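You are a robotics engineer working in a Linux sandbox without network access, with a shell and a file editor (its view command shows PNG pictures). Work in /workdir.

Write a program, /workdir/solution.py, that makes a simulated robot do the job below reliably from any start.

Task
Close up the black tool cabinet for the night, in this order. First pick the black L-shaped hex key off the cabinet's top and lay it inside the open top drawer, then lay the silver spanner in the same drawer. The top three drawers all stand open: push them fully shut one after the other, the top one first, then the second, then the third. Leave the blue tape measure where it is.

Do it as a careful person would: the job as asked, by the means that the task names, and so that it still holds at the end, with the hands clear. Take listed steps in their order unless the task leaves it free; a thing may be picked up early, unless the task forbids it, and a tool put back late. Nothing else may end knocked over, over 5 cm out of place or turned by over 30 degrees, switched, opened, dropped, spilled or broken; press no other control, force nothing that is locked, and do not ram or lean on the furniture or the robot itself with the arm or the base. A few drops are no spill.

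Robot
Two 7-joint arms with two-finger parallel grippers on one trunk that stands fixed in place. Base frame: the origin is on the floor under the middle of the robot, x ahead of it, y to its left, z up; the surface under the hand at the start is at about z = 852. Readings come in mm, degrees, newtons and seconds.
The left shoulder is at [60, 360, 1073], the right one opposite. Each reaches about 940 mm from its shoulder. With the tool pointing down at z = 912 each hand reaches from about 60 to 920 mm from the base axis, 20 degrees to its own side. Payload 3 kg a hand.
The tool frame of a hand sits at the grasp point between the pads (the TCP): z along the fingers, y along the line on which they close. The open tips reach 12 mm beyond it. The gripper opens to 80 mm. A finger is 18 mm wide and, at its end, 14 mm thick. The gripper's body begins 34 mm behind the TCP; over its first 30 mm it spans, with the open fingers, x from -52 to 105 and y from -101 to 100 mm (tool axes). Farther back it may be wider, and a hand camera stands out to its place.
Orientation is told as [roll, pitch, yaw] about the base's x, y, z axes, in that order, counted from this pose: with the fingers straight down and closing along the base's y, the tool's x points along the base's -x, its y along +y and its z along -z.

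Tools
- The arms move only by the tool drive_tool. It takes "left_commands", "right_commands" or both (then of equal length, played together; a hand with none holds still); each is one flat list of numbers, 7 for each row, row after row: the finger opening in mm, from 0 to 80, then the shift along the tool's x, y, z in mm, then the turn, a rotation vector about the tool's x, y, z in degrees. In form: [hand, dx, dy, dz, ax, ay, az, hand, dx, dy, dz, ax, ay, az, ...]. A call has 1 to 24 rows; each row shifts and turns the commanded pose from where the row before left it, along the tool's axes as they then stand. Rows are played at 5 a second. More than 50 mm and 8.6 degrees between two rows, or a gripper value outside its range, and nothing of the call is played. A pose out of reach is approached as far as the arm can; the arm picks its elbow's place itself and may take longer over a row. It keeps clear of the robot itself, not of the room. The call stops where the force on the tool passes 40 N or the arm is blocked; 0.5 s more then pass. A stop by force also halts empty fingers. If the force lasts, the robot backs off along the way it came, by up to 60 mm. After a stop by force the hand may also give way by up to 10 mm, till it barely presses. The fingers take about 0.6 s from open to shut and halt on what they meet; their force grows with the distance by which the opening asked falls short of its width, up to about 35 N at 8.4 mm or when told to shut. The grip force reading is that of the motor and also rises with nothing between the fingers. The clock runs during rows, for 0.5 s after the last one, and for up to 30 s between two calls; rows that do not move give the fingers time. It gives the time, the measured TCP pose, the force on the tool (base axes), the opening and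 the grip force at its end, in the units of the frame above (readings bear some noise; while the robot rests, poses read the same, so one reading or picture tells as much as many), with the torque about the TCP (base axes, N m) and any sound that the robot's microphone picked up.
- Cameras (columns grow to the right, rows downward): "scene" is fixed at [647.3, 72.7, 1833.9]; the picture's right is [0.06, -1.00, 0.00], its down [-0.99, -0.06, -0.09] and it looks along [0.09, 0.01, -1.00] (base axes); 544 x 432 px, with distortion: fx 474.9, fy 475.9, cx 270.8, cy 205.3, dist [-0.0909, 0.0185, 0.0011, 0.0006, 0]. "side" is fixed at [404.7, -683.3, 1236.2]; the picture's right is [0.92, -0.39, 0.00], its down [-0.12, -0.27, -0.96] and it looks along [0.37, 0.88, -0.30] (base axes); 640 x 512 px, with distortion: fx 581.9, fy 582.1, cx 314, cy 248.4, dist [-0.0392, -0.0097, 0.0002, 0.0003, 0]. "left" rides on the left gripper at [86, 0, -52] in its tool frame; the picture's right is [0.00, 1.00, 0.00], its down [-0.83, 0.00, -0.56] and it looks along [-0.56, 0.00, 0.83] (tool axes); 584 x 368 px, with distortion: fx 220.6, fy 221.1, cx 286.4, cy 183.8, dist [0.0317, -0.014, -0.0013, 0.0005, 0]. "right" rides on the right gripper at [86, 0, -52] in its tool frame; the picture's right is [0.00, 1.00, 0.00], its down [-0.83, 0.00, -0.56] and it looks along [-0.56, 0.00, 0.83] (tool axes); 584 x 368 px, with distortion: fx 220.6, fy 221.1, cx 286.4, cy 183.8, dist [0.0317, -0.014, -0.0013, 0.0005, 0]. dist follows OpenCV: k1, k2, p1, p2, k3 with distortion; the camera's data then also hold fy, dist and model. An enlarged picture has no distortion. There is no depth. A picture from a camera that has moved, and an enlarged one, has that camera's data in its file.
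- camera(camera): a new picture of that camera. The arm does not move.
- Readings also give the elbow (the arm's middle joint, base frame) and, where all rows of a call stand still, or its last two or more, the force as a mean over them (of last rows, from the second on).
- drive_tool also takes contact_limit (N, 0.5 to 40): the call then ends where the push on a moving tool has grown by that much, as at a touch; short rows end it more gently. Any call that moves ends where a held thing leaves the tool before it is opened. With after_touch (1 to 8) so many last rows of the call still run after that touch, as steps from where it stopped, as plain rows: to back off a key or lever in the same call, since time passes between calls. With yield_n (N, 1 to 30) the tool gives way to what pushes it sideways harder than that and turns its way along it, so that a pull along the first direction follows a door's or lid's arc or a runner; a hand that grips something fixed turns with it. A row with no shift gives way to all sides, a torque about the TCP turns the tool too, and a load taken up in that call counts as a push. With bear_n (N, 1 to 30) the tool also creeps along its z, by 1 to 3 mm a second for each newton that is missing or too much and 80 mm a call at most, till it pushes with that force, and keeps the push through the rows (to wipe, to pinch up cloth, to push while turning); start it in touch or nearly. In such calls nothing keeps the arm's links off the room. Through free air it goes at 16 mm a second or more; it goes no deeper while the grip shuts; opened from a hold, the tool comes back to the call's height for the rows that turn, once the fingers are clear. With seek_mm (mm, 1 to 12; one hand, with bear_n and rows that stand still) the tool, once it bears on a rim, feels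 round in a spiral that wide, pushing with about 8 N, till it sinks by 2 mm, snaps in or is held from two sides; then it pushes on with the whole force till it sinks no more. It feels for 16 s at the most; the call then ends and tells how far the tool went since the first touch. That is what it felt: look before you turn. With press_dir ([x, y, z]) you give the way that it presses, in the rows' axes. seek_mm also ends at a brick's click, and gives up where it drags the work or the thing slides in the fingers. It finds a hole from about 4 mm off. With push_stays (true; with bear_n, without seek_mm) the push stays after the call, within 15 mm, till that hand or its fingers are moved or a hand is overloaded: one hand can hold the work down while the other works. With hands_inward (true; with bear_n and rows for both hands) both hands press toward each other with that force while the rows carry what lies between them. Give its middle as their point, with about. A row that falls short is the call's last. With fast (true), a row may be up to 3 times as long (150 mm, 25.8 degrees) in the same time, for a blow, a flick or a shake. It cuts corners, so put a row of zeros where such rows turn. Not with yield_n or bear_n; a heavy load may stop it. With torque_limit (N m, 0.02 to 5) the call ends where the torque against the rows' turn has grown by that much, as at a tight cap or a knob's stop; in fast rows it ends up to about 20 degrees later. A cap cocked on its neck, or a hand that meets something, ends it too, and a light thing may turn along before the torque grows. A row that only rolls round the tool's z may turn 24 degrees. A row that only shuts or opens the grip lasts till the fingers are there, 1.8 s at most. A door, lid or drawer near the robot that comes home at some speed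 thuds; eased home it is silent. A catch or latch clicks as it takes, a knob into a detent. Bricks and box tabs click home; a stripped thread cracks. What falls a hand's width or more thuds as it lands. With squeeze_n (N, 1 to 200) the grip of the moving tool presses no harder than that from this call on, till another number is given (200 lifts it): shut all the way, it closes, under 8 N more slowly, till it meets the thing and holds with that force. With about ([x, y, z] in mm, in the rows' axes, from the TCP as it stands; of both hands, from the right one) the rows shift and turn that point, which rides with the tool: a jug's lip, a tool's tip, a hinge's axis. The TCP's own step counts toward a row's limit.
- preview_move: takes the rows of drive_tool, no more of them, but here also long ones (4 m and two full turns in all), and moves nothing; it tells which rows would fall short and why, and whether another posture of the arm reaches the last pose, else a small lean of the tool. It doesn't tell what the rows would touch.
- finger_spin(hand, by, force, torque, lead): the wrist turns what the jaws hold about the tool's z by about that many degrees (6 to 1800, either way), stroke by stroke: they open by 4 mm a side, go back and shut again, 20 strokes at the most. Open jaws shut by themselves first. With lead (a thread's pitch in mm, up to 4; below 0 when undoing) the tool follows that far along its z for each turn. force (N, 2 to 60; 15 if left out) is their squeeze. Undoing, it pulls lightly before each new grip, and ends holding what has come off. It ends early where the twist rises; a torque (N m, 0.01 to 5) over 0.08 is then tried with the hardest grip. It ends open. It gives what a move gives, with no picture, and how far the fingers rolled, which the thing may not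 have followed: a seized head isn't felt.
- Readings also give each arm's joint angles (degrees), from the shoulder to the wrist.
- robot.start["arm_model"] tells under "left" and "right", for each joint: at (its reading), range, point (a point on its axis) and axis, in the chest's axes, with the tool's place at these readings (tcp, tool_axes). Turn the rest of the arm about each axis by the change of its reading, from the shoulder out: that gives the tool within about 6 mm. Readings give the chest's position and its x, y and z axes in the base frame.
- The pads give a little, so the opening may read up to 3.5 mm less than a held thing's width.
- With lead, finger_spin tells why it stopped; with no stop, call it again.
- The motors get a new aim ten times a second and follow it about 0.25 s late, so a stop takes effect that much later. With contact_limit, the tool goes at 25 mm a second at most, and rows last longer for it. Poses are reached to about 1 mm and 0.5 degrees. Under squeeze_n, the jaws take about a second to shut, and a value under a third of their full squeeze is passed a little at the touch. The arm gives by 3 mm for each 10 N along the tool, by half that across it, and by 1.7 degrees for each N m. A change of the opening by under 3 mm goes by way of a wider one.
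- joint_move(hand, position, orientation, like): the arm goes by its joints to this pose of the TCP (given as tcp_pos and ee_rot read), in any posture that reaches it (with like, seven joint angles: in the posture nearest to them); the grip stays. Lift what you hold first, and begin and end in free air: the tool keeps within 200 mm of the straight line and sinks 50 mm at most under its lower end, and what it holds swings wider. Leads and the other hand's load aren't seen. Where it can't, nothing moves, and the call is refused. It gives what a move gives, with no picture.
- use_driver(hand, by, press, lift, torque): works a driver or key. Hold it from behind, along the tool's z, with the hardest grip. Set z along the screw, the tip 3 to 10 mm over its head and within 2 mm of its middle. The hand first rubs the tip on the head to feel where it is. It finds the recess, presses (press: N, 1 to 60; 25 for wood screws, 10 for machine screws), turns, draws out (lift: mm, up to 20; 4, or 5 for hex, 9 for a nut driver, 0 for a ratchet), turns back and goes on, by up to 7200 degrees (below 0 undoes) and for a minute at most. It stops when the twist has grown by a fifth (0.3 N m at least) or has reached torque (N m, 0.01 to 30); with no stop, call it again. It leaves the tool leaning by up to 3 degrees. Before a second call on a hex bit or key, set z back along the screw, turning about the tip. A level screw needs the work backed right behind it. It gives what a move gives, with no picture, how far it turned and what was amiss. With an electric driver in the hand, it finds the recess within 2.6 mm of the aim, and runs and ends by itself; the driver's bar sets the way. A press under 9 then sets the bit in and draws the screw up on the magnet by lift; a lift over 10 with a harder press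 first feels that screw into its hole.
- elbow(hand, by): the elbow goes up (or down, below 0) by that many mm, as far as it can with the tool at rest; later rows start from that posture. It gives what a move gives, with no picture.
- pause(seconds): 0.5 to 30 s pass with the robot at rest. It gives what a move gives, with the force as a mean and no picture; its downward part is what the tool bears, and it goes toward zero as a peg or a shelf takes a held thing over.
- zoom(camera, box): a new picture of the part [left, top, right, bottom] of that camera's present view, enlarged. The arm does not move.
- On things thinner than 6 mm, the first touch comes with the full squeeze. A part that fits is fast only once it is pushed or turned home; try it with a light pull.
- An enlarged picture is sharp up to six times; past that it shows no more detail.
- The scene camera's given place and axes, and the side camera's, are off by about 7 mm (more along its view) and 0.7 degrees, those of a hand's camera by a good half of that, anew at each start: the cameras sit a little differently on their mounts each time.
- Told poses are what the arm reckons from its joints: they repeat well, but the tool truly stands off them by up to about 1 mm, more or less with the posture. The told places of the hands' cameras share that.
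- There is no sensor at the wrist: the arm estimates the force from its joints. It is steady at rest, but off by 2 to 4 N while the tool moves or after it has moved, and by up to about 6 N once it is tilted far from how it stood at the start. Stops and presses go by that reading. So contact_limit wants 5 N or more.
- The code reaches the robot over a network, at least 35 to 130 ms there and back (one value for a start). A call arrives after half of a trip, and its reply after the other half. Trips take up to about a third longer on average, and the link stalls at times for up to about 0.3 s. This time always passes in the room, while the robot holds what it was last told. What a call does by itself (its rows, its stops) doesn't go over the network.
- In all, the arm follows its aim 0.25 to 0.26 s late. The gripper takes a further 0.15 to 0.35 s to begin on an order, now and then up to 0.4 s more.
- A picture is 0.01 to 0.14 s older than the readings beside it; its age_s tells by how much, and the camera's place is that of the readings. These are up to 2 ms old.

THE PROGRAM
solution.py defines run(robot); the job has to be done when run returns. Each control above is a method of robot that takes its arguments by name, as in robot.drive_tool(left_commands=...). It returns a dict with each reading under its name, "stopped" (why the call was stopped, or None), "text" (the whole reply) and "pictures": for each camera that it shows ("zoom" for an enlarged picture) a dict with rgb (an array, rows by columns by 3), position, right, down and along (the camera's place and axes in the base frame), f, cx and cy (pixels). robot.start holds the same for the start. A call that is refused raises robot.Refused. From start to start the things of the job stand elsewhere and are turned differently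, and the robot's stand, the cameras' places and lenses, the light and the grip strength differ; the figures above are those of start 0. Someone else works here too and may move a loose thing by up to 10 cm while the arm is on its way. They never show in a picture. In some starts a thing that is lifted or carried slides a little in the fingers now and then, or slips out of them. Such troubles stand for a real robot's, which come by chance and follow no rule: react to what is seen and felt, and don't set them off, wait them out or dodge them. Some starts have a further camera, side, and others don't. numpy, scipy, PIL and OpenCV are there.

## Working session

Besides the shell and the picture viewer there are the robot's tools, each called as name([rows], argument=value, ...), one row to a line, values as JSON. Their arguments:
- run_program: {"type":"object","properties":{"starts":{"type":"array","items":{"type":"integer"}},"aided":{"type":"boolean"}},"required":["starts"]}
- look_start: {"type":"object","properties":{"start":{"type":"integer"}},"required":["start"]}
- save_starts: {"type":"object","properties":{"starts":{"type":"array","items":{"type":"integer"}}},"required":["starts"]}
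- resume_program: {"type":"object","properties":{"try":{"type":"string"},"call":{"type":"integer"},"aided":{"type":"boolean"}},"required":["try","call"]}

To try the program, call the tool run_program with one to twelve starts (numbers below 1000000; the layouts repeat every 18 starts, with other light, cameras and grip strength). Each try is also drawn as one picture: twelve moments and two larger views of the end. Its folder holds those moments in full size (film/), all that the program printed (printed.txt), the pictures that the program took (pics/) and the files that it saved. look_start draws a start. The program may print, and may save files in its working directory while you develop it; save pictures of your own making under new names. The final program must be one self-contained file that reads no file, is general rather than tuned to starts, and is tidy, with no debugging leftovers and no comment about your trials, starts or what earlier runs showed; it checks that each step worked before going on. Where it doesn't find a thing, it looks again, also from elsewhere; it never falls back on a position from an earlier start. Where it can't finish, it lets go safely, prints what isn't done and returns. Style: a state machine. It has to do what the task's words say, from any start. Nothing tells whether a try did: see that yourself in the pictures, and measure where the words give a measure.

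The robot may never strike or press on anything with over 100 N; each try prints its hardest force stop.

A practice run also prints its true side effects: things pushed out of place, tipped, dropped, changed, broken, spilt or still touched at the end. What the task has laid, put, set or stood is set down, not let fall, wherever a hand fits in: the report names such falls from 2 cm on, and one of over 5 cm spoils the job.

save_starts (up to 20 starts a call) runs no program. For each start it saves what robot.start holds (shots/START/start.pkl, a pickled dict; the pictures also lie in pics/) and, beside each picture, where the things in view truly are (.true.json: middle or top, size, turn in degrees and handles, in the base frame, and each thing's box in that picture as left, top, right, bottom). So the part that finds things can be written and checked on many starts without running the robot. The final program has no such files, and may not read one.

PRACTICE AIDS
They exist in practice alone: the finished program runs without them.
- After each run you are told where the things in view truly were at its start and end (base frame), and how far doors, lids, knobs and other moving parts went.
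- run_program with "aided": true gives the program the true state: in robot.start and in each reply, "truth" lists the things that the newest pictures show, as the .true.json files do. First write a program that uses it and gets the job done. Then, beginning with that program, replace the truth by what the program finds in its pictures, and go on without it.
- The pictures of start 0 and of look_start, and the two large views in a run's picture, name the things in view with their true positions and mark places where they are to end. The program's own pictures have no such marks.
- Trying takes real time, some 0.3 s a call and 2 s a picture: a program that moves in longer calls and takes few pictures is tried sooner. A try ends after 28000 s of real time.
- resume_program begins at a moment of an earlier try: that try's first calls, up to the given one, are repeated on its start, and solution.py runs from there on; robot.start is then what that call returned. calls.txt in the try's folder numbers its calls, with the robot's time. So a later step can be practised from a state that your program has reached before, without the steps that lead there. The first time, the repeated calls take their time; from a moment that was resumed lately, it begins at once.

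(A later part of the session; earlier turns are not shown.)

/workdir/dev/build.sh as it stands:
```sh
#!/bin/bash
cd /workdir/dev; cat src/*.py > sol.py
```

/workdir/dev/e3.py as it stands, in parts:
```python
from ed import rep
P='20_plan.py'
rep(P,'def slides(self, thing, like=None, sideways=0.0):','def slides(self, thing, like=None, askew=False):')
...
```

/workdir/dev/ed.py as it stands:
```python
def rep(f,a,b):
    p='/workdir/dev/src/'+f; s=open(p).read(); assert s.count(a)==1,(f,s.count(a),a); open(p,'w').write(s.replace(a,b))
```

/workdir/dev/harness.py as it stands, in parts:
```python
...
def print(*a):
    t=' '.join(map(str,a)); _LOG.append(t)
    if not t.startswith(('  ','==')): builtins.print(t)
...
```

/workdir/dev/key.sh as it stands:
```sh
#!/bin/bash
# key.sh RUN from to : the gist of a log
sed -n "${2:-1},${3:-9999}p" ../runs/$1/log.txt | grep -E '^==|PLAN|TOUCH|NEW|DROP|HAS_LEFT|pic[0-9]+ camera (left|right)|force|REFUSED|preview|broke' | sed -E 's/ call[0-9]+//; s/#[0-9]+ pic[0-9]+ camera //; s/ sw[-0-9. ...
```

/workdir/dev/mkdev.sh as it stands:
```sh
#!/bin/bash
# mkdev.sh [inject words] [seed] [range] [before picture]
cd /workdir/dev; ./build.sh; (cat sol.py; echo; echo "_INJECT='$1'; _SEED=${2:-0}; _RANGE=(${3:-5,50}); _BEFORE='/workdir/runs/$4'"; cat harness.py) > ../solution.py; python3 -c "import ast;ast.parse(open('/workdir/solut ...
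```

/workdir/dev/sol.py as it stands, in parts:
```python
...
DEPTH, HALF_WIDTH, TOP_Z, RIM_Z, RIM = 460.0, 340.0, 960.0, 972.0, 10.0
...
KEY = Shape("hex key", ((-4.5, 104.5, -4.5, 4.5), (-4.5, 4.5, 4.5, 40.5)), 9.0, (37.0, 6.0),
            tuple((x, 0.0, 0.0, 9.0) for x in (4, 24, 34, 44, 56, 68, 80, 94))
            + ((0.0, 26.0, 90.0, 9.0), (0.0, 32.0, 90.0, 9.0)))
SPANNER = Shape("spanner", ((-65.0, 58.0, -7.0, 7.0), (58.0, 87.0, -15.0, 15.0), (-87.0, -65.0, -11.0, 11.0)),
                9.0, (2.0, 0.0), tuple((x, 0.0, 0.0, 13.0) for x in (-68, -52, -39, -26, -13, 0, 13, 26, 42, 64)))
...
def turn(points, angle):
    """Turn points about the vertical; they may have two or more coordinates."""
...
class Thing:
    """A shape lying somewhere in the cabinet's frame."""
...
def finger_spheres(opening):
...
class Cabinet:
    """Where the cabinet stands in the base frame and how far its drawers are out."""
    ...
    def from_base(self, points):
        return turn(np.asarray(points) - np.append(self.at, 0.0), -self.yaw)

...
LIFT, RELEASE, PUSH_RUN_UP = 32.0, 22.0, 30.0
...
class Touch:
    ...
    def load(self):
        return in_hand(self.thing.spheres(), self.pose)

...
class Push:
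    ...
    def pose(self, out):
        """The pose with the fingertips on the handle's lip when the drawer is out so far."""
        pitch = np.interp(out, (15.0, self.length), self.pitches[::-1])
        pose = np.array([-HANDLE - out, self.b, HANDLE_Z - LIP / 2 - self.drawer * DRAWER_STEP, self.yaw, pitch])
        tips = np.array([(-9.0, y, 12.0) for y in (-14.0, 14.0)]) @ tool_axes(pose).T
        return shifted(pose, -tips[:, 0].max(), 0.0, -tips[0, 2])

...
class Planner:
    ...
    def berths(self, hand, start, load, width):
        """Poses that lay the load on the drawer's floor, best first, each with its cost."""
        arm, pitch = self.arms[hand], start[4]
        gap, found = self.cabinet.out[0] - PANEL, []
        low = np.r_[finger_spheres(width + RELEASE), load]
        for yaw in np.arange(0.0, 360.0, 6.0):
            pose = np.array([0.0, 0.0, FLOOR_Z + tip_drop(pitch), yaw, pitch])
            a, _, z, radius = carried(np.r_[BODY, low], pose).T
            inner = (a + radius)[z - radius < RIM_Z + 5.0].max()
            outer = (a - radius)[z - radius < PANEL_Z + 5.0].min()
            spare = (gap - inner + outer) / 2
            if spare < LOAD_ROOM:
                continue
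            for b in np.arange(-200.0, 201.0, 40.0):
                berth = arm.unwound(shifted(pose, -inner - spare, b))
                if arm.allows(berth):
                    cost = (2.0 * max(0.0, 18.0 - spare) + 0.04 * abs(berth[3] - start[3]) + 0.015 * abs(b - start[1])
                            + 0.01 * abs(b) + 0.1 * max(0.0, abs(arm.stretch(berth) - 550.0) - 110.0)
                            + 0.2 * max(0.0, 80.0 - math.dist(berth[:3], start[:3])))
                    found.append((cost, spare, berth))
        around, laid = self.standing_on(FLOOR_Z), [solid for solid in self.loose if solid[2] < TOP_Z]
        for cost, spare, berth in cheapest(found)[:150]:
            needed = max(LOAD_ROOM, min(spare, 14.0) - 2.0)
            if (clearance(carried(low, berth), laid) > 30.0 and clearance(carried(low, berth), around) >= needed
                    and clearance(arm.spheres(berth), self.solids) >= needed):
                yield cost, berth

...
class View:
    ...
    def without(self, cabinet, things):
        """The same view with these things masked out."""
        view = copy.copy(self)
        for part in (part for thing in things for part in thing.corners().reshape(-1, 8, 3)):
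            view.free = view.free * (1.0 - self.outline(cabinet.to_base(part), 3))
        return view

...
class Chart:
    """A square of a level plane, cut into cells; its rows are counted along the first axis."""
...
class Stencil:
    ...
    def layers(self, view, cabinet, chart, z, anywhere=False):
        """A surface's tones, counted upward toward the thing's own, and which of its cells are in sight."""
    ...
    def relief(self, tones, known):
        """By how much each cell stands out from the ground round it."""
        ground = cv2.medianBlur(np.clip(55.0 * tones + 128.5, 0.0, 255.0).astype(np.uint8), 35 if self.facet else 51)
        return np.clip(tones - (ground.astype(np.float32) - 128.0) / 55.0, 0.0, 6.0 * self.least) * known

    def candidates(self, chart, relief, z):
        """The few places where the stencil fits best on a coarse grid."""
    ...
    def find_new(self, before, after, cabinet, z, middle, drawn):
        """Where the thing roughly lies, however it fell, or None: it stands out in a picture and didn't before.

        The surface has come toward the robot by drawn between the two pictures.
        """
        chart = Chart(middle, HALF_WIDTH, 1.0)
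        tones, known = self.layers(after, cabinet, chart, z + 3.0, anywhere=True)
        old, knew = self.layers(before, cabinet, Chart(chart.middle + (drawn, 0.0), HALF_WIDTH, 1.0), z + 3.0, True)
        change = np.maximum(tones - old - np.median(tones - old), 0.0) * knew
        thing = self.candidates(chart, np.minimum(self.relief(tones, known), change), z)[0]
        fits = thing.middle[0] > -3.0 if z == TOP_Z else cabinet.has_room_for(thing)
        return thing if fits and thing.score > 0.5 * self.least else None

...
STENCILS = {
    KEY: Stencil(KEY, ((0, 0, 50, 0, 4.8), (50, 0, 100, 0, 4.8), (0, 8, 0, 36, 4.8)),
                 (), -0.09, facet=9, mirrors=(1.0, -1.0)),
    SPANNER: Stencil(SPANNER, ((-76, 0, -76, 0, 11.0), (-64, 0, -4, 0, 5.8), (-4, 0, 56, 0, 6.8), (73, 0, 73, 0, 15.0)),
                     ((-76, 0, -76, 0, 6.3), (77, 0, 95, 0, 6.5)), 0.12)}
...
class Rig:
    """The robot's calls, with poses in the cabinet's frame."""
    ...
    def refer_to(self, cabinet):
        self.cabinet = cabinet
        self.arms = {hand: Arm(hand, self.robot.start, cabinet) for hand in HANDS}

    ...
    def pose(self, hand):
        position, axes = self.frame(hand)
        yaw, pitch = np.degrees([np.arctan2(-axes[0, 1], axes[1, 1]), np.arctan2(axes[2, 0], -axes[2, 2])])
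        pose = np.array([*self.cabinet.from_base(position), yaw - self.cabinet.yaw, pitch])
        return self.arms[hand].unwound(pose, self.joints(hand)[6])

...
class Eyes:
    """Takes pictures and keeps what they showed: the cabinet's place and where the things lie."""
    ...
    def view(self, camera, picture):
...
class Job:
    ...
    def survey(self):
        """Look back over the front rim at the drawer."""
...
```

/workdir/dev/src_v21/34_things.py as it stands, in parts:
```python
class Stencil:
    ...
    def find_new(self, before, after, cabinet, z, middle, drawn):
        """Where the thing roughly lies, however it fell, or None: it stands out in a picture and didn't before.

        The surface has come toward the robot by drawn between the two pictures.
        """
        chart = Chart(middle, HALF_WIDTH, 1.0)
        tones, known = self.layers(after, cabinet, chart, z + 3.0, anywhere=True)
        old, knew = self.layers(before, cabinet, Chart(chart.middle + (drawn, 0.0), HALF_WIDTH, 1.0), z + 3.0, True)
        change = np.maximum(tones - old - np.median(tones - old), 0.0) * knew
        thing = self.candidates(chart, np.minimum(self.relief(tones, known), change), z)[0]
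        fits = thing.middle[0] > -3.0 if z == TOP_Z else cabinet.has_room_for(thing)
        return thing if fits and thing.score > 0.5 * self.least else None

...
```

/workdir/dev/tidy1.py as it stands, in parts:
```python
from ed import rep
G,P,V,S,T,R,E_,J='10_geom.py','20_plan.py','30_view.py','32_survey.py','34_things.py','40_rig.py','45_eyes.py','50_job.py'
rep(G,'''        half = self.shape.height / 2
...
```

```bash
cd /workdir/dev; cat src/40_rig.py; ./key.sh 026_start3 1 600 260
```

```text
# ---------------------------------------------------------------- moving

class Rig:
    """The robot's calls, with poses in the cabinet's frame."""

    def __init__(self, robot):
        self.robot = robot
        self.now = dict(robot.start)
        self.opening = {hand: 80.0 for hand in HANDS}
        self.refer_to(Cabinet(np.zeros(2), 0.0))

    def refer_to(self, cabinet):
        self.cabinet = cabinet
        self.arms = {hand: Arm(hand, self.robot.start, cabinet) for hand in HANDS}

    def call(self, name, **arguments):
        reply = getattr(self.robot, name)(**arguments)
        self.now.update(reply)
        return reply

    def rest(self, seconds=0.5):
        self.call("pause", seconds=seconds)

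    def frame(self, hand):
        """The measured TCP and tool axes in the base frame."""
        turned = Rotation.from_euler("xyz", self.now[f"{hand}_ee_rot"], degrees=True)
        return np.array(self.now[f"{hand}_tcp_pos"], float), turned.as_matrix() @ TOOL_DOWN

    def pose(self, hand):
        position, axes = self.frame(hand)
        yaw, pitch = np.degrees([np.arctan2(-axes[0, 1], axes[1, 1]), np.arctan2(axes[2, 0], -axes[2, 2])])
        pose = np.array([*self.cabinet.from_base(position), yaw - self.cabinet.yaw, pitch])
        return self.arms[hand].unwound(pose, self.joints(hand)[6])

    def to_base(self, pose):
        """A pose's TCP and tool axes in the base frame."""
        return self.cabinet.to_base(pose[:3]), turn(tool_axes(pose).T, self.cabinet.yaw).T

    def joints(self, hand):
        return np.array(self.now[f"{hand}_joint angles"], float)

    def gap(self, hand):
        return self.now[f"{hand}_finger_gap"]

    def spheres(self, hand):
        """The whole arm as it stands, in the base frame."""
        gripper = carried(np.r_[BODY, finger_spheres(self.gap(hand))], self.pose(hand))
        spheres = np.r_[self.arms[hand].links(self.joints(hand)), gripper]
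        return np.c_[self.cabinet.to_base(spheres[:, :3]), spheres[:, 3]]

    def rows(self, hand, poses):
        position, axes = self.frame(hand)
        rows = []
        for pose in poses:
            to_position, to_axes = self.to_base(pose)
            rows.append([self.opening[hand], *((to_position - position) @ axes),
                         *Rotation.from_matrix(axes.T @ to_axes).as_rotvec(degrees=True)])
            position, axes = to_position, to_axes
        return np.array(rows)

    def reaches(self, hand, waypoints):
        """Whether the robot itself expects to get along this way."""
        for step in (120.0, 250.0, 2000.0):
            rows = self.rows(hand, between([self.pose(hand), *waypoints], step, step / 4))
            if len(rows) <= 24:
                break
        try:
            reply = self.robot.preview_move(**{f"{hand}_commands": rows.ravel().tolist()})
        except self.robot.Refused:
            return True
        return "fall short" not in reply["text"]

    def follow(self, hand, poses, **options):
        """Drive through the poses, one a row; tells why it stopped early, else None."""
        rows = self.rows(hand, poses)
        for part in np.array_split(rows, -(-len(rows) // 24)):
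            stopped = self.call("drive_tool", **{f"{hand}_commands": part.ravel().tolist()}, **options)["stopped"]
            if stopped:
                return stopped
        return None

    def move(self, hand, waypoints, step=35.0, turn_step=7.0, **options):
        return self.follow(hand, between([self.pose(hand), *waypoints], step, turn_step), **options)

    def swing(self, hand, pose, swivel):
        """Go to a nearby pose by the joints, which settles where the elbow is."""
        joints = self.arms[hand].posture(pose, swivel)
        if joints is not None:
            position, axes = self.to_base(pose)
            angles = Rotation.from_matrix(axes @ TOOL_DOWN).as_euler("xyz", degrees=True)
            try:
                return self.call("joint_move", hand=hand, position=position.tolist(), orientation=angles.tolist(),
                                 like=joints.tolist())["stopped"]
            except self.robot.Refused:
                pass
        return self.move(hand, [pose])

    def miss(self, hand, pose):
        """How far the hand is from a pose, a degree counted as 2 mm."""
        error = self.pose(hand) - pose
        return float(np.linalg.norm([*error[:3], 2.0 * wrap(error[3]), 2.0 * error[4]]))

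    def trim(self, hand, pose, within=1.8):
        """Let the arm come to rest and take out what it lacks of a pose; False if it is far off."""
        for _ in range(2):
            self.rest()
            if not within < self.miss(hand, pose) < 25.0:
                break
            self.move(hand, [pose], step=4.0, turn_step=2.0)
        return self.miss(hand, pose) < 4.0

    def grip(self, hand, opening):
        if opening != self.opening[hand]:
            self.opening[hand] = float(opening)
            self.call("drive_tool", **{f"{hand}_commands": [self.opening[hand], 0, 0, 0, 0, 0, 0] * 3})

    def touch_down(self, hand, pose):
        """Lower the hand gently till it touches something; gives its height over the pose then."""
        if not self.move(hand, [shifted(pose, z=4.0)], step=5.0, contact_limit=8.0):
            self.move(hand, [shifted(pose, z=-6.0)], step=0.7, contact_limit=5.0)
        self.rest()
        return self.pose(hand)[2] - pose[2]



LOCATE
SURVEY | left key[143 274 965]y133 ner[80 -28 964]y112
SEEK
APPROACH | PLAN SLIDE left [160 261 984 -182 40] open0.0 cost41 -> [91 247 984 -182 40] n1 4.5s
AIM | left key[139 266 965]y133 ner[78 -35 964]y112 | PLAN SLIDE left [163 264 984 -182 40] open0.0 cost42 -> [91 247 984 -182 40] n1 2.4s
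SLIDE | TOUCH 0.5
AIM | left key[67 246 965]y134 ner[78 -38 964]y112
APPROACH | PLAN pick left [77 262 973 -46 -10] open35.0 cost28 -> [-70 160 865 -24 -10] n3 0.5s
AIM | left key[67 246 965]y134 ner[78 -38 964]y112 | PLAN pick left [82 258 973 -46 -10] open35.0 cost19 -> [-64 160 865 -18 -10] n3 0.4s | left key[68 246 965]y134 ner[78 -38 964]y112 | HAS_LEFT False hex key s4.0 [113 226] 134 z960 err[4.2 -0.3] 0.3
PINCH | TOUCH 0.5
CARRY | DROP at a-9 step13
RECOVER | left key[25 118 857]y-57 ner[78 -38 964]y112
SEEK | NEW False 1.37 hex key s0.1 [-30 111] 305 z960 err[25.8 -31.4] 2.1 | NEW True 1.47 hex key s0.1 [-21 149] 305 z852 err[-1.2 -3.2] 2.1
APPROACH | PLAN None
WIDEN
SEEK | NEW False 2.22 hex key s0.2 [-102 111] 305 z960 err[30.8 -23.9] 2.1 | NEW False 2.72 hex key s0.2 [-287 267] 270 z852 err[-209.5 -126.2] -32.9
SEEK | left key[-56 118 857]y-57 ner[78 -38 964]y112 | left key[-56 118 857]y-57 ner[78 -38 964]y112 | right key[-56 118 857]y-57 ner[78 -38 964]y112 | right key[-56 119 857]y-57 ner[78 -38 964]y112 | left key[-56 119 857]y-57 ner[78 -38 964]y112
WIDEN
SEEK | NEW False 0.37 hex key s0.0 [-5 168] 95 z960 err[-4.4 142.1] 152.1 | NEW False 2.94 hex key s0.3 [-344 181] 90 z852 err[-198.6 -132.3] 147.1
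SEEK | left key[-114 119 857]y-57 ner[78 -38 964]y112 | left key[-114 119 857]y-57 ner[78 -38 964]y112 | right key[-114 118 857]y-57 ner[78 -38 964]y112 | right key[-114 118 857]y-57 ner[78 -38 964]y112 | left key[-114 118 857]y-57 ner[78 -38 964]y112
WIDEN
APPROACH | PLAN SLIDE right [76 -39 984 157 40] open0.0 cost52 -> [44 -211 984 135 40] n1 2.5s
AIM | right key[-114 118 857]y-57 ner[78 -38 964]y112 | PLAN SLIDE right [78 -38 984 157 40] open0.0 cost53 -> [44 -211 984 135 40] n1 3.7s
SLIDE | TOUCH -3.0
AIM | right key[-114 118 857]y-57 ner[47 -209 964]y99
APPROACH | PLAN SLIDE right [47 -192 983 69 -20] open0.0 cost37 -> [70 -196 983 47 -20] n1 2.5s
AIM | right key[-114 118 857]y-57 ner[46 -209 964]y99 | PLAN SLIDE right [44 -180 983 69 -20] open0.0 cost36 -> [73 -183 983 47 -20] n1 3.0s
SLIDE | TOUCH -3.5
AIM | right key[-114 118 857]y-57 ner[67 -210 964]y87
APPROACH | PLAN pick right [66 -212 975 -93 30] open39.0 cost29 -> [-169 -200 867 -90 30] n3 0.3s
AIM | right key[-114 118 857]y-57 ner[67 -210 964]y87 | PLAN pick right [67 -210 975 -93 30] open39.0 cost29 -> [-169 -200 867 -90 30] n3 0.3s | right key[-114 118 857]y-57 ner[68 -210 964]y87 | HAS_LEFT False spanner s3.9 [67 -210] 87 z960 err[-0.2 0.9] -0.0
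PINCH | TOUCH 0.1
CARRY
LAY | TOUCH 2.4
CONFIRM | right key[-114 118 857]y-57 ner[-169 -197 856]y91
STOP
```

```bash
cd /workdir/dev; cat rp.py; cat tslip.py | head -40; grep -n "def shows" -A22 src/10_geom.py; grep -n "def has_room_for" -A14 src/10_geom.py; ls ../runs | tail -40
```

```text
import json,glob,numpy as np,cv2
from sol import *
def load(d,n,mount=None):
    f=glob.glob(f'/workdir/runs/{d}/pics/{n:03d}_*.png'); f=[x for x in f if n or 'scene' in x][0]
    p=json.load(open(f[:-4]+'.json')); p['rgb']=cv2.imread(f)[:,:,::-1]; cam=f.split('_')[-1][:-4]
    return View('scene' if cam=='zoom' else cam,p,np.zeros(6) if mount is None else mount)
def setup(d,n):
    S=Survey(); v=load(d,n,S.mount('scene')); sc,c=search_cabinet(v); c.out[0]=measure_opening(v,c,0); S.begin(c); S.add(v,20.,True); return S,S.cabinet(),v
import glob,os,re
from collections import Counter
tot=Counter()
for d in sorted(glob.glob('/workdir/runs/*')):
    if not os.path.exists(d+'/log.txt'): continue
    L=open(d+'/log.txt').read().split('\n'); out=[]; thing='K'; plan=None; i=0
    while i<len(L):
        l=L[i]
        if 'PLAN pick' in l: plan=l
        if l.startswith('== CARRY'):
            j=i+1
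            while not L[j].startswith('=='): j+=1
            seg=L[i+1:j]; m=re.search(r'pick (\w+) \[(.*?)\]',plan); p=m.group(2).split()
            g=[float(re.search(r' g([\d.]+) ',x).group(1)) for x in seg if re.search(r' g([\d.]+) ',x)]
            k=next((n for n,x in enumerate(seg) if 'DROP' in x),len(seg)); g0=[float(re.search(r' g([\d.]+) ',x).group(1)) for x in seg[:k] if re.search(r' g([\d.]+) ',x)]
            pre=[x for x in L[i-3:i] if ' g' in x][-1]; gp=re.search(r' g([\d.]+) ',pre).group(1)
            th='K' if float(gp)<9.5 else 'S'
            real=any(x<3 for x in g0); where=next((n for n,x in enumerate(g0) if x<3),None)
            res='ok' if L[j].startswith('== LAY') else f'SLIP@{where}' if real else 'inj' if k<len(seg) else L[j].split()[1]
            out.append(f'{th}{m.group(1)[0]}p{p[4]}g{gp}:{res}'); tot[th,res[:4]]+=1
        i+=1
    if any('SLIP' in o or 'RECO' in o for o in out): print(os.path.basename(d),*out)
print(tot)
196:    def shows(self, points, eye):
197-        """Which points just over the top, or over the top drawer's floor, an eye sees against a plain ground."""
198-        def within(z, a0, a1, half):
199-            crossing = points + (eye - points) * (z - points[..., 2:]) / (eye[2] - points[..., 2:])
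200-            a, b = crossing[..., 0], crossing[..., 1]
201-            return (a > a0 + 2.0) & (a < a1 - 2.0) & (np.abs(b) < half - 2.0)
202-
203-        if points[..., 2].min() > TOP_Z:
204-            areas = (RIM, DEPTH - RIM, HALF_WIDTH - RIM), (-100.0, 0.0, HALF_DRAWER - 20.0)
205-            return np.any([within(TOP_Z, *area) & within(RIM_Z, *area) for area in areas], axis=0)
206-        return (np.all([within(z, PANEL - self.out[0], DEPTH, HALF_DRAWER - 4.0) for z in (FLOOR_Z, PANEL_Z)], axis=0)
207-                & np.all([within(z, -np.inf, 0.0, np.inf) for z in (PANEL_Z, RIM_Z)], axis=0))
208-
209-    def has_room_for(self, thing):
210-        """Whether a thing can lie as it was seen: on the top, perhaps across its front rim, or in the top drawer."""
211-        a, b, _ = thing.corners().T
212-        if thing.z == TOP_Z:
213-            return thing.middle[0] > -8.0 and 36.0 < a.max() < DEPTH and np.abs(b).max() < HALF_WIDTH
214-        return a.min() > PANEL - 10.0 - self.out[0] and np.abs(b).max() < HALF_DRAWER + 6.0
215-
216-    def drawer_solids(self, index):
217-        out, down = self.out[index], index * DRAWER_STEP
218-        return [box(-out, PANEL - out, -HALF_PANEL, HALF_PANEL, PANEL_Z - DRAWER_STEP - down, PANEL_Z - down),
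209:    def has_room_for(self, thing):
210-        """Whether a thing can lie as it was seen: on the top, perhaps across its front rim, or in the top drawer."""
211-        a, b, _ = thing.corners().T
212-        if thing.z == TOP_Z:
213-            return thing.middle[0] > -8.0 and 36.0 < a.max() < DEPTH and np.abs(b).max() < HALF_WIDTH
214-        return a.min() > PANEL - 10.0 - self.out[0] and np.abs(b).max() < HALF_DRAWER + 6.0
215-
216-    def drawer_solids(self, index):
217-        out, down = self.out[index], index * DRAWER_STEP
218-        return [box(-out, PANEL - out, -HALF_PANEL, HALF_PANEL, PANEL_Z - DRAWER_STEP - down, PANEL_Z - down),
219-                box(-out - HANDLE, -out, -HALF_HANDLE, HALF_HANDLE, HANDLE_Z - LIP - down, HANDLE_Z - down),
220-                box(-out, 1.0, -HALF_DRAWER, HALF_DRAWER, FLOOR_Z - 8.0 - down, FLOOR_Z - down),
221-                *(box(-out, 1.0, side * (HALF_DRAWER - 4.0), side * HALF_DRAWER, FLOOR_Z - down, WALL_Z - down)
222-                  for side in (-1, 1))]
223-
017_start4
017_start5
017_start57
017_start6
018_start1
018_start10
018_start12
018_start16
018_start17
018_start2
018_start5
018_start6
018_start7
018_start8
019_start0
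019_start4
020_start58
020_start59
020_start60
020_start61
020_start62
020_start63
020_start64
020_start65
020_start66
020_start67
020_start68
020_start69
021_start5
021_start64
021_start66
021_start7
022_start66
023_start64
024_start64
025_start64
026_start1
026_start13
026_start3
026_start8
```

```bash
cd /workdir/dev; cat > tnew.py <<'EOF'
import pickle,sys,glob,numpy as np
from sol import *
NAMES={KEY:('large hex key',(50,18)),SPANNER:('spanner',(0,0))}
class FakeRobot:
    def __init__(s,st): s.start=st
st0=pickle.load(open('/workdir/shots/0/start.pkl','rb'))
for d in sys.argv[1:]:
    P=pickle.load(open(f'/workdir/runs/{d}/pics.pkl','rb'))
    print(d,len(P),type(P),list(P[0]) if isinstance(P,list) else '')
    break
EOF
python3 tnew.py 026_start3; sed -n 150,220p harness.py; grep -n "class Survey" -A60 src/32_survey.py | head -120
```

```text
026_start3 2 <class 'dict'> 
            return r
        job.eyes.scan=scan
    if 'locate' in _INJECT:
        def _sc2(v):
            r=_sc(v)
            return (0.,r[1]) if v.camera=='scene' or (v.camera=='left' and skip) else r
        skip=rng.random()<.4; globals().update(search_cabinet=_sc2)
    if 'far' in _INJECT:
        slid=set(); sl=job.slide; ch2=job.choose
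        def slide(): slid.add(job.to_lay[0]); return sl()
        def choose2(like=None):
            if job.to_lay[0] in slid: return ch2(like)
            th=job.eyes.things[job.to_lay[0]]; P=job.planner(without=th.shape); fb=P.fit_body
            P.fit_body=lambda t: (t.width or (t.pose[4]==48 and np.linalg.norm(t.pose[:2]-th.middle)>(55 if th.shape is SPANNER else 28))) and fb(t)
            hv=P.havens; P.havens=lambda t: [h for h in hv(t.moved(t.middle,np.array([-40.,0]),0.)) if np.linalg.norm(h[1].middle-t.middle)>30]
            g=(like and P.slides(th,like)) or P.slides(th)
            if not g: slid.add(job.to_lay[0]); return ch2(like)
            g=g[0]; print('  PLAN forced',g.hand,_f(g.pose,0),'->',_f(g.way[0],0),_f(th.middle,0),f'{th.yaw:.0f}'); return g
        job.slide=slide; job.choose=choose2
    if 'putback' in _INJECT:
        gl2=job.glide
        def glide2(hand,way,swivel):
            if L.tag=='CARRY' and job.touch.thing.shape not in done:
                done.add(job.touch.thing.shape); ps=between([job.rig.pose(hand),*way],10.,5.); gl2(hand,[ps[int(rng.uniform(.1,.99)*len(ps))]],swivel)
                if job.touch.thing.shape is SPANNER: raise ValueError('injected')
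                return 'blocked'
            return gl2(hand,way,swivel)
        job.glide=glide2
    if 'noshut' in _INJECT:
        def shut(): print('== STOP'); job.park(HANDS); job.eyes.close_up(-220.,DEPTH,TOP_Z); return State.END
        job.shut=shut
    try: job.run()
    except Exception: print(traceback.format_exc())
    finally:
        open('log.txt','w').write('\n'.join(_LOG)); builtins.print(' '.join(l.split()[1][:4] for l in _LOG if l.startswith('==')))
        pickle.dump(dict(start={a:b for a,b in robot.start.items() if a!='pictures'},pics=L.pics),open('pics.pkl','wb'))
27:class Survey:
28-    """Fits the cabinet's place, its top drawer's opening and the cameras' mounts to the edges in the pictures."""
29-
30-    SPREAD = np.array([80.0, 80.0, 6.0, 80.0, 4.0, 4.0, 9.0, 0.45, 0.45, 0.45] + [2.5, 2.5, 5.0, 0.25, 0.25, 0.25] * 2)
31-    MOUNTS = {"scene": slice(4, 10), "left": slice(10, 16), "right": slice(16, 22)}
32-    BLEED = 0.27                          # pixels by which a bright side spreads into a dark one
33-
34-    def __init__(self):
35-        self.state, self.guess, self.doubt, self.marks = np.zeros(22), np.zeros(22), self.SPREAD, []
36-        self.drawn = 0.0                  # how far the top drawer was drawn out since it was measured
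37-
38-    def mount(self, camera):
39-        return self.state[self.MOUNTS[camera]]
40-
41-    def begin(self, cabinet):
42-        self.guess[:4] = *cabinet.at, cabinet.yaw, cabinet.out[0]
43-        self.state[:], self.marks = self.guess, []
44-
45-    def cabinet(self):
46-        """The cabinet as fitted; the lower drawers, which the top one hides, are taken to be as far out."""
47-        return Cabinet(self.state[:2].copy(), self.state[2], [self.state[3] + self.drawn, self.state[3], self.state[3]])
48-
49-    def edges(self, view, with_drawer):
50-        """The cabinet's edges in sight, in pieces that have their brighter side to the right.
51-
52-        A point's fourth number tells whether it moves with the drawer, and its fifth whether the edge
53-        is plain enough to be measured; the others only help to tell the plain ones from their neighbours.
54-        """
55-        eye, out, lines = self.cabinet().from_base(view.position), self.state[3], []
56-        middle = np.array([DEPTH / 2, 0.0, 0.0, 0.0, 0.0])
57-        for facing in (0.0, 90.0, 180.0, 270.0):
58-            reach, half = (HALF_WIDTH, DEPTH / 2) if facing % 180.0 else (DEPTH / 2, HALF_WIDTH)
59-            inside = reach - RIM - turn(eye - middle[:3], -facing)[0]
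60-            band = view.focal[0] * (RIM_Z - TOP_Z) * inside / (inside ** 2 + (eye[2] - TOP_Z) ** 2)
61-            from_afar = view.camera == "scene"
62-            ridges = [(reach - RIM - 0.7, TOP_Z, -1.0, 1.0)] if band > 2.5 else []
63-            if band > 2.5 or (from_afar and band > 0.5):
64-                ridges.append((reach - RIM, RIM_Z - 1.0, 1.0, 0.0))
65-            if facing != 180.0 and inside > 0.0:
66-                ridges.append((reach - 0.5, RIM_Z - 1.5, 1.0, float(from_afar and band <= 2.5)))
67-            if facing == 180.0 and from_afar and inside < -90.0:
68-                ridges.append((reach - 0.5, RIM_Z - 1.5, -1.0, 1.0))
69-            lines += [middle + turn([(x, end * way * (half - 20.0), z, 0.0, plain) for end in (-1, 1)], facing)
70-                      for x, z, way, plain in ridges]
71-        inner = -10.0 - max(eye[0], 0.0) * (RIM_Z - WALL_Z) / (eye[2] - RIM_Z)
72-        if with_drawer and inner > 70.0 - out:
73-            lines += [[(a, side * HALF_DRAWER, WALL_Z, 0.0, 1.0) for a in (inner, 30.0 - out)[::side]]
74-                      for side in (-1, 1) if side * eye[1] < HALF_DRAWER - 15.0]
75-        if with_drawer and inner > 10.0 - out and (view.camera == "scene" or eye[0] > PANEL - out):
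76-            ridges = ([(HANDLE_ROOT, PANEL_Z, 1.0), (PANEL - 3.0, PANEL_Z, 0.0)] if eye[0] > PANEL - out
77-                      else [(HANDLE_ROOT, HANDLE_Z, 1.0)])
78-            lines += [[(a, b, z, 1.0, plain) for b in (290.0, -290.0)] for a, z, plain in ridges]
79-        return np.concatenate([cut(*line) for line in lines])
80-
81-    @staticmethod
82-    def placed(points, state):
83-        """Points in the base frame; those of the fingers, which have three numbers, are so already."""
84-        if points.shape[-1] == 3:
85-            return points
86-        return turn(points[..., :3] - points[..., 3:4] * (state[3], 0.0, 0.0), state[2]) + (*state[:2], 0.0)
87-
```

```bash
cd /workdir/dev; python3 - <<'EOF'
from ed import rep
rep('34_things.py','''        tones, known = self.layers(after, cabinet, chart, z + 3.0, anywhere=True)
''','''        tones, known = self.layers(after, cabinet, chart, z + 3.0, anywhere=z == TOP_Z)
''')
EOF
cp sol.py sol_old.py; ./build.sh
cat > tnew.py <<'EOF'
import pickle,sys,glob,numpy as np
import sol, sol_old
def go(M,d):
    D=pickle.load(open(f'/workdir/runs/{d}/pics.pkl','rb')); P=D['pics']; out=[]
    NAMES={M.KEY:('large hex key',(50,18)),M.SPANNER:('spanner',(0,0))}
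    class R: start=dict(D['start'],pictures={'scene':P[0]['pic']})
    def mk(p,rig,eyes):
        rig.now.update(p['now']); return eyes.view('scene',p['pic'])
    rig=M.Rig(R); eyes=M.Eyes(rig); last=None
    rig.refer_to(M.Cabinet(P[2]['state'][:2].copy(),P[2]['state'][2],P[2]['out'])); before=mk(P[0],rig,eyes)
    for n,p in enumerate(P):
        if p['tag']=='SEEK' and p['cam']=='scene' and p['pic']['rgb'].shape==P[0]['pic']['rgb'].shape and abs(p['pic']['f']-P[0]['pic']['f'])<1 and last!=n-1:
            last=n; eyes.survey.state[:]=p['state']; cab=M.Cabinet(p['state'][:2].copy(),p['state'][2],p['out']); rig.refer_to(cab)
            v=mk(p,rig,eyes)
            k=p['things'].get('hex key'); shape=M.SPANNER if k and k[2]==M.FLOOR_Z and 'spanner' not in p['things'] else M.KEY
            others=[M.Thing(s,np.array(t[0]),t[1],t[2],t[3]) for s in (M.KEY,M.SPANNER,M.TAPE) if s is not shape and (t:=p['things'].get(s.name))]
            nm,off=NAMES[shape]; r=p['T'][nm]; y=r['yaw']-cab.yaw; c=cab.from_base(r['centre']); tr=M.Thing(shape,c[:2]-M.turn(off,y),y)
            t=M.STENCILS[shape].find_new(before,v.without(cab,others),cab,M.FLOOR_Z,(-cab.out[0]/2,0.),cab.out[0]-p['state'][3])
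            out.append(f"{d} {n} {shape.name} true z{c[2]:.0f} a{c[0]:.0f}: "+(f"{t.score/M.STENCILS[shape].least:.2f} err{np.linalg.norm(t.middle-tr.middle):.0f}" if t else 'None'))
    return out
for d in sys.argv[1:]:
    for a,b in zip(go(sol_old,d),go(sol,d)): print(a,' => ',b.split(':')[1])
EOF
python3 tnew.py 026_start3 026_start1 026_start13 026_start8
```

```text
026_start3 10 hex key true z857 a25: 1.52 err3  =>   1.17 err3
026_start3 14 hex key true z857 a-56: None  =>   1.46 err165
026_start3 23 hex key true z857 a-114: None  =>   1.92 err166
026_start1 8 hex key true z965 a74: 2.27 err30  =>   None
026_start1 16 hex key true z857 a-149: 3.39 err25  =>   3.10 err25
026_start1 28 spanner true z964 a39: 3.51 err32  =>   None
026_start1 36 spanner true z970 a35: 2.94 err33  =>   None
026_start1 44 spanner true z970 a42: 2.95 err29  =>   0.80 err43
026_start13 10 hex key true z857 a-77: 2.97 err22  =>   1.46 err22
026_start13 31 spanner true z964 a111: 1.95 err46  =>   None
026_start13 39 spanner true z964 a113: 2.51 err38  =>   None
026_start13 47 spanner true z964 a50: None  =>   None
026_start13 55 spanner true z972 a13: 2.44 err33  =>   None
026_start8 8 hex key true z857 a-32: 2.50 err4  =>   2.47 err1
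026_start8 17 hex key true z965 a22: 2.14 err19  =>   0.99 err229
026_start8 25 hex key true z857 a-92: 2.45 err1  =>   2.46 err1
026_start8 39 spanner true z969 a57: 3.35 err32  =>   0.62 err95
026_start8 49 spanner true z964 a86: 3.44 err36  =>   None
026_start8 57 spanner true z969 a20: 3.10 err41  =>   None
```

```bash
cd /workdir/dev; cat > tnew2.py <<'EOF'
import pickle,sys,glob,numpy as np,cv2
import sol as M
d='026_start3'
D=pickle.load(open(f'/workdir/runs/{d}/pics.pkl','rb')); P=D['pics']
class R: start=dict(D['start'],pictures={'scene':P[0]['pic']})
def mk(p,rig,eyes):
    rig.now.update(p['now']); return eyes.view('scene',p['pic'])
rig=M.Rig(R); eyes=M.Eyes(rig)
rig.refer_to(M.Cabinet(P[2]['state'][:2].copy(),P[2]['state'][2],P[2]['out'])); before=mk(P[0],rig,eyes)
rows=[]
for n in (10,14,23):
    p=P[n]; eyes.survey.state[:]=p['state']; cab=M.Cabinet(p['state'][:2].copy(),p['state'][2],p['out']); rig.refer_to(cab)
    v=mk(p,rig,eyes); S=M.STENCILS[M.KEY]; z=M.FLOOR_Z; drawn=cab.out[0]-p['state'][3]
    chart=M.Chart((-cab.out[0]/2,0.),M.HALF_WIDTH,1.)
    tones,known=S.layers(v,cab,chart,z+3.); old,knew=S.layers(before,cab,M.Chart(chart.middle+(drawn,0.),M.HALF_WIDTH,1.),z+3.,True)
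    change=np.maximum(tones-old-np.median(tones-old),0)*knew; rel=S.relief(tones,known)
    im=[np.clip(128+60*tones,0,255),np.clip(128+60*old,0,255),np.clip(400*rel,0,255),np.clip(400*np.minimum(rel,change),0,255)]
    rows.append(np.hstack([cv2.resize(x.astype(np.uint8),None,fx=.55,fy=.55) for x in im]))
    print([(np.round(t.middle),round(t.score/S.least,2)) for t in S.candidates(chart,np.minimum(rel,change),z)])
cv2.imwrite('/tmp/n.png',np.vstack(rows))
EOF
python3 tnew2.py
```

```text
[(array([  5., 122.]), 1.17), (array([ 15., 164.]), 1.1), (array([  9., 120.]), 1.02), (array([ 21., 162.]), 0.91), (array([  7., 164.]), 0.9), (array([  1., 122.]), 0.87)]
[(array([-37., 284.]), 1.46), (array([-39., 284.]), 1.38), (array([-37., 294.]), 1.38), (array([-13., 294.]), 1.35), (array([-37., 294.]), 1.24), (array([-65., 164.]), 0.93)]
[(array([-92., 284.]), 1.92), (array([-94., 296.]), 1.89), (array([-38., 282.]), 1.82), (array([-68., 294.]), 1.77), (array([-70., 282.]), 1.37), (array([-122.,  166.]), 0.94)]
```

View /tmp/n.png

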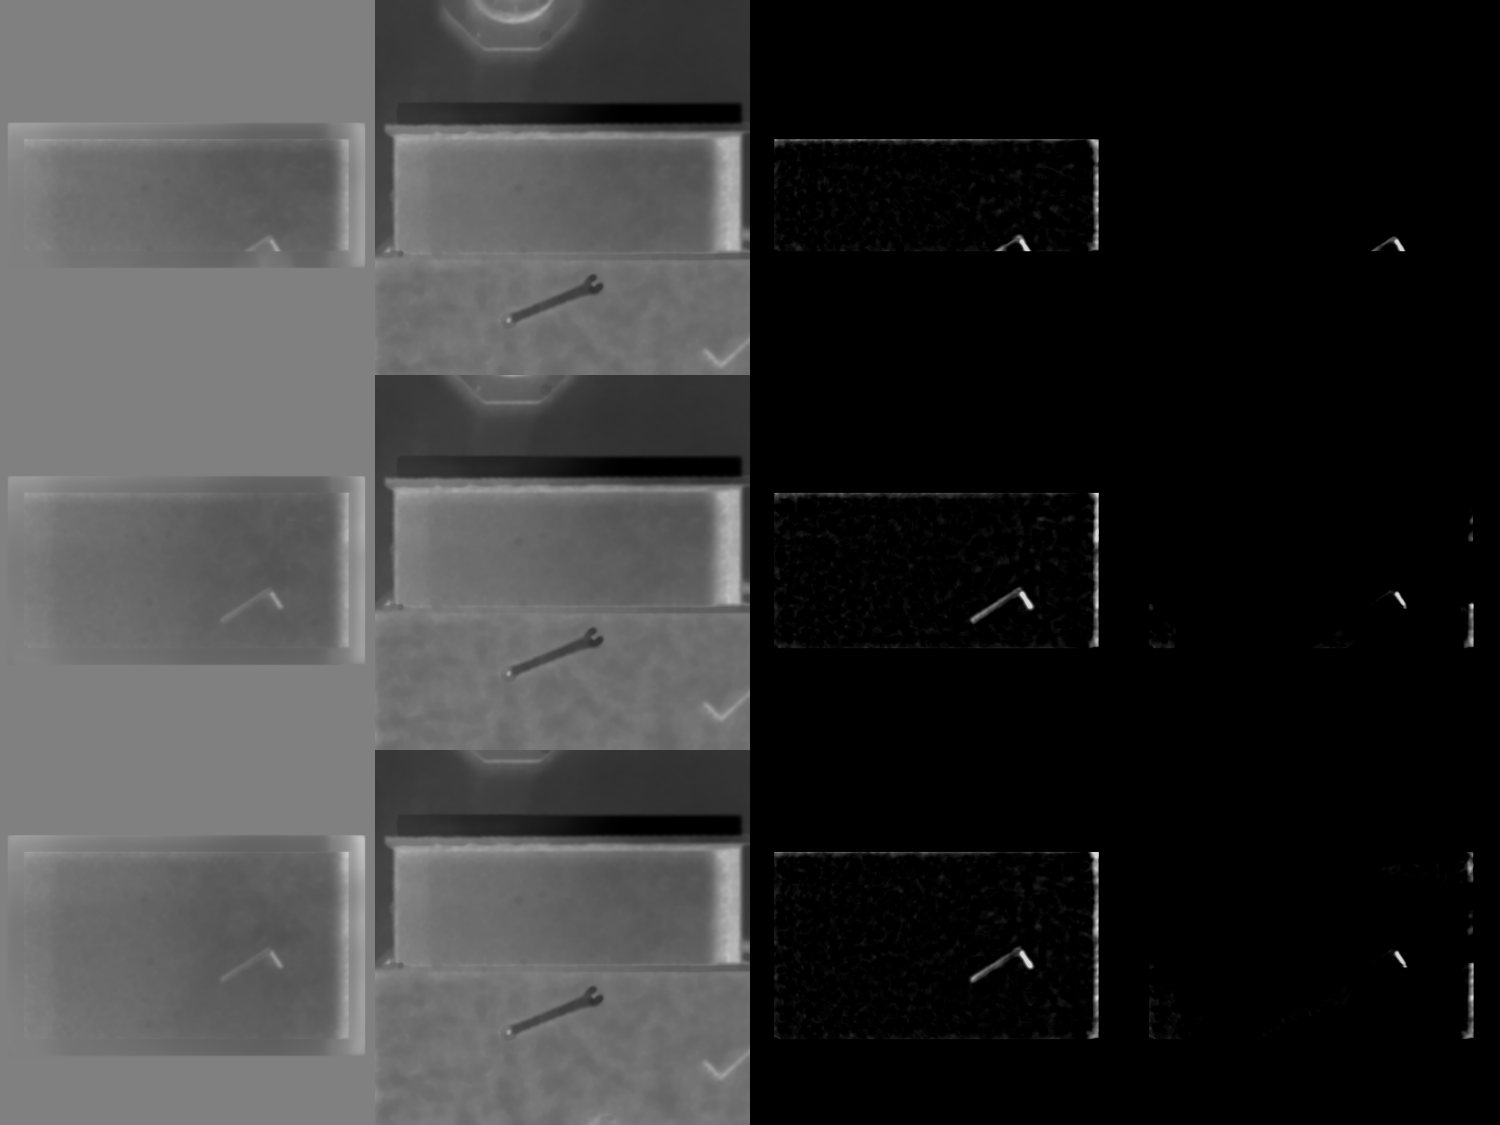

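```bash
cd /workdir/dev; grep -n "class Chart" -A22 src/*.py | cut -d- -f3- | head -40; python3 - <<'EOF'
from ed import rep
rep('34_things.py','''        The surface has come toward the robot by drawn between the two pictures.
        """
        chart = Chart(middle, HALF_WIDTH, 1.0)
        tones, known = self.layers(after, cabinet, chart, z + 3.0, anywhere=z == TOP_Z)
        old, knew = self.layers(before, cabinet, Chart(chart.middle + (drawn, 0.0), HALF_WIDTH, 1.0), z + 3.0, True)
''','''        Where the drawer was drawn out in between, the floor that came to light is compared with the floor before it.
        """
        chart, former = Chart(middle, HALF_WIDTH, 1.0), Chart(middle, HALF_WIDTH, 1.0)
        if drawn:
            former.places[..., 0] = np.minimum(former.places[..., 0] + drawn, -50.0)
        tones, known = self.layers(after, cabinet, chart, z + 3.0, anywhere=not drawn)
        old, knew = self.layers(before, cabinet, former, z + 3.0, anywhere=True)
''')
EOF
./build.sh; sed -i 's/cab.out\[0\]-p\[.state.\]\[3\])$/round(cab.out[0]-p["state"][3]))/' tnew.py; python3 tnew.py 026_start3 026_start1 026_start13 026_start8
```

```text
src/30_view.py:85:class Chart:
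    """A square of a level plane, cut into cells; its rows are counted along the first axis."""

    def __init__(self, middle, reach, cell):
        self.middle, self.cell, self.half = np.asarray(middle, float), cell, int(reach / cell)
        steps = np.arange(-self.half, self.half + 1) * cell
        self.places = self.middle + np.stack(np.meshgrid(steps, steps, indexing="ij"), axis=-1)

    def points(self, z):
        return np.dstack([self.places, np.full(self.places.shape[:2], z)])

    def slopes(self, layer, known, blur, most):
        """A layer's gradient per mm, cut off at a given size, and zero where the layer isn't known."""
        known = (known > 0.99).astype(np.float32)
        smooth = cv2.GaussianBlur(layer * known, (0, 0), blur) / (cv2.GaussianBlur(known, (0, 0), blur) + 1e-6)
        slopes = np.dstack(np.gradient(smooth, self.cell)) * cv2.erode(known, np.ones((3, 3)))[..., None]
        return (slopes * most / np.maximum(np.linalg.norm(slopes, axis=2, keepdims=True), most)).astype(np.float32)

    def turned(self, layer, yaw):
        """The layer with its rows counted along another direction."""
        return cv2.warpAffine(layer, cv2.getRotationMatrix2D((self.half, self.half), -yaw, 1.0), layer.shape[:2])

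    def turned_slopes(self, slopes, yaw):
026_start3 10 hex key true z857 a25: 1.52 err3  =>   1.52 err3
026_start3 14 hex key true z857 a-56: None  =>   1.11 err1
026_start3 23 hex key true z857 a-114: None  =>   1.56 err1
026_start1 8 hex key true z965 a74: 2.27 err30  =>   2.27 err30
026_start1 16 hex key true z857 a-149: 3.39 err25  =>   3.39 err25
026_start1 28 spanner true z964 a39: 3.51 err32  =>   3.51 err32
026_start1 36 spanner true z970 a35: 2.94 err33  =>   2.94 err33
026_start1 44 spanner true z970 a42: 2.95 err29  =>   2.95 err29
026_start13 10 hex key true z857 a-77: 2.97 err22  =>   2.97 err22
026_start13 31 spanner true z964 a111: 1.95 err46  =>   1.95 err46
026_start13 39 spanner true z964 a113: 2.51 err38  =>   2.51 err38
026_start13 47 spanner true z964 a50: None  =>   None
026_start13 55 spanner true z972 a13: 2.44 err33  =>   2.44 err33
026_start8 8 hex key true z857 a-32: 2.50 err4  =>   2.50 err4
026_start8 17 hex key true z965 a22: 2.14 err19  =>   2.14 err19
026_start8 25 hex key true z857 a-92: 2.45 err1  =>   2.45 err1
026_start8 39 spanner true z969 a57: 3.35 err32  =>   3.35 err32
026_start8 49 spanner true z964 a86: 3.44 err36  =>   3.44 err36
026_start8 57 spanner true z969 a20: 3.10 err41  =>   3.10 err41
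```

```bash
cd /workdir/dev; python3 - <<'EOF'
from ed import rep
rep('34_things.py','thing.score > 0.5 * self.least','thing.score > 0.7 * self.least')
rep('20_plan.py','''        low = np.r_[finger_spheres(width + RELEASE), load]
        for yaw''','''        low = np.r_[finger_spheres(width + RELEASE), load]
        former = np.array([start[:3], *(touch.pose[:3] for touch in self.failed)])
        for yaw''')
rep('20_plan.py','''+ 0.2 * max(0.0, 80.0 - math.dist(berth[:3], start[:3])))''','''+ 0.2 * max(0.0, 80.0 - np.linalg.norm(former - berth[:3], axis=1).min()))''')
EOF
./build.sh; python3 lint.py; rm -f sol_old.py; cat src/00_head.py; grep -n "#" sol.py | grep -v "# ---" | cut -c1-170
```

```text
attrs never read set()
1832 lines; over 120: 0 max 120
"""Lay the hex key and the spanner in the tool cabinet's top drawer, then shut three drawers.

Lengths are in mm and angles in degrees. Plans are made in the cabinet's frame: a runs from the
middle of its face into it, b to the left, z up from the floor. A hand pose is (a, b, z, yaw, pitch):
the fingers always close along a level line, and with a positive pitch the hand's camera is uppermost.
"""
import copy
import itertools
import math
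from collections import Counter
from dataclasses import dataclass, field, replace
from enum import Enum, auto
from functools import partial

import cv2
import numpy as np
from scipy.optimize import minimize
from scipy.spatial.transform import Rotation

24:WRIST_BACK, WRIST_OUT = 207.0, 88.0      # the wrist centre, behind the TCP and off the tool's axis
26:STRETCH = (300.0, 711.0)                 # usable distances from the shoulder to the wrist centre
27:TWIST = (-190.0, 100.0)                  # usable angles of the last joint
31:FLOOR_Z, WALL_Z, PANEL_Z, HANDLE_Z = 852.0, 909.0, 930.0, 924.0    # of the top drawer
34:RUNNER = 360.0                           # how far a drawer may be drawn out
46:    holds: tuple = ()                    # (x, y, direction of the bar, its width)
356:PRESSES = ((0.0, -6.0), (0.0, 0.0), (0.0, 6.0), (-20.0, 9.0),    # a pitch, and the tool's x where the tips touch
372:    width: float = 0.0                    # of the bar between the fingers; 0 for a press from above
416:    pitches: tuple                        # at the start and at the end
938:    BLEED = 0.27                          # pixels by which a bright side spreads into a dark one
942:        self.drawn = 0.0                  # how far the top drawer was drawn out since it was measured
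1445:    LOCATE = auto()        # find the cabinet
1446:    SURVEY = auto()        # measure it closely with a hand's camera
1447:    SEEK = auto()          # find the next thing
1448:    APPROACH = auto()      # plan how to take it, and go over it
1449:    AIM = auto()           # look at it again and come down to just above it
1450:    SLIDE = auto()         # draw it to where it lies flat and the fingers can take it
1451:    PINCH = auto()         # take hold of it
1452:    CARRY = auto()         # lift it and bring it over the drawer
1453:    PUT_BACK = auto()      # set it down where it lay, as its way is blocked
1454:    RECOVER = auto()       # look where it went after it slipped
1455:    WIDEN = auto()         # draw the drawer out further, so that what fell in comes to lie flat, in sight and in reach
1456:    LAY = auto()           # set it down and let go
1457:    CONFIRM = auto()       # see that it lies in the drawer
1458:    SHUT = auto()          # push the next drawer home
1459:    INSPECT = auto()       # withdraw and see that all is shut
```

```bash
cd /workdir/dev; cp -r src src_v22; ./mkdev.sh "rain noshut" 77 "-60,110,3"; tail -5 ../solution.py | cut -c1-150
```

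```text
    try: job.run()
    except Exception: print(traceback.format_exc())
    finally:
        open('log.txt','w').write('\n'.join(_LOG)); builtins.print(' '.join(l.split()[1][:4] for l in _LOG if l.startswith('==')))
        pickle.dump(dict(start={a:b for a,b in robot.start.items() if a!='pictures'},pics=L.pics),open('pics.pkl','wb'))
```

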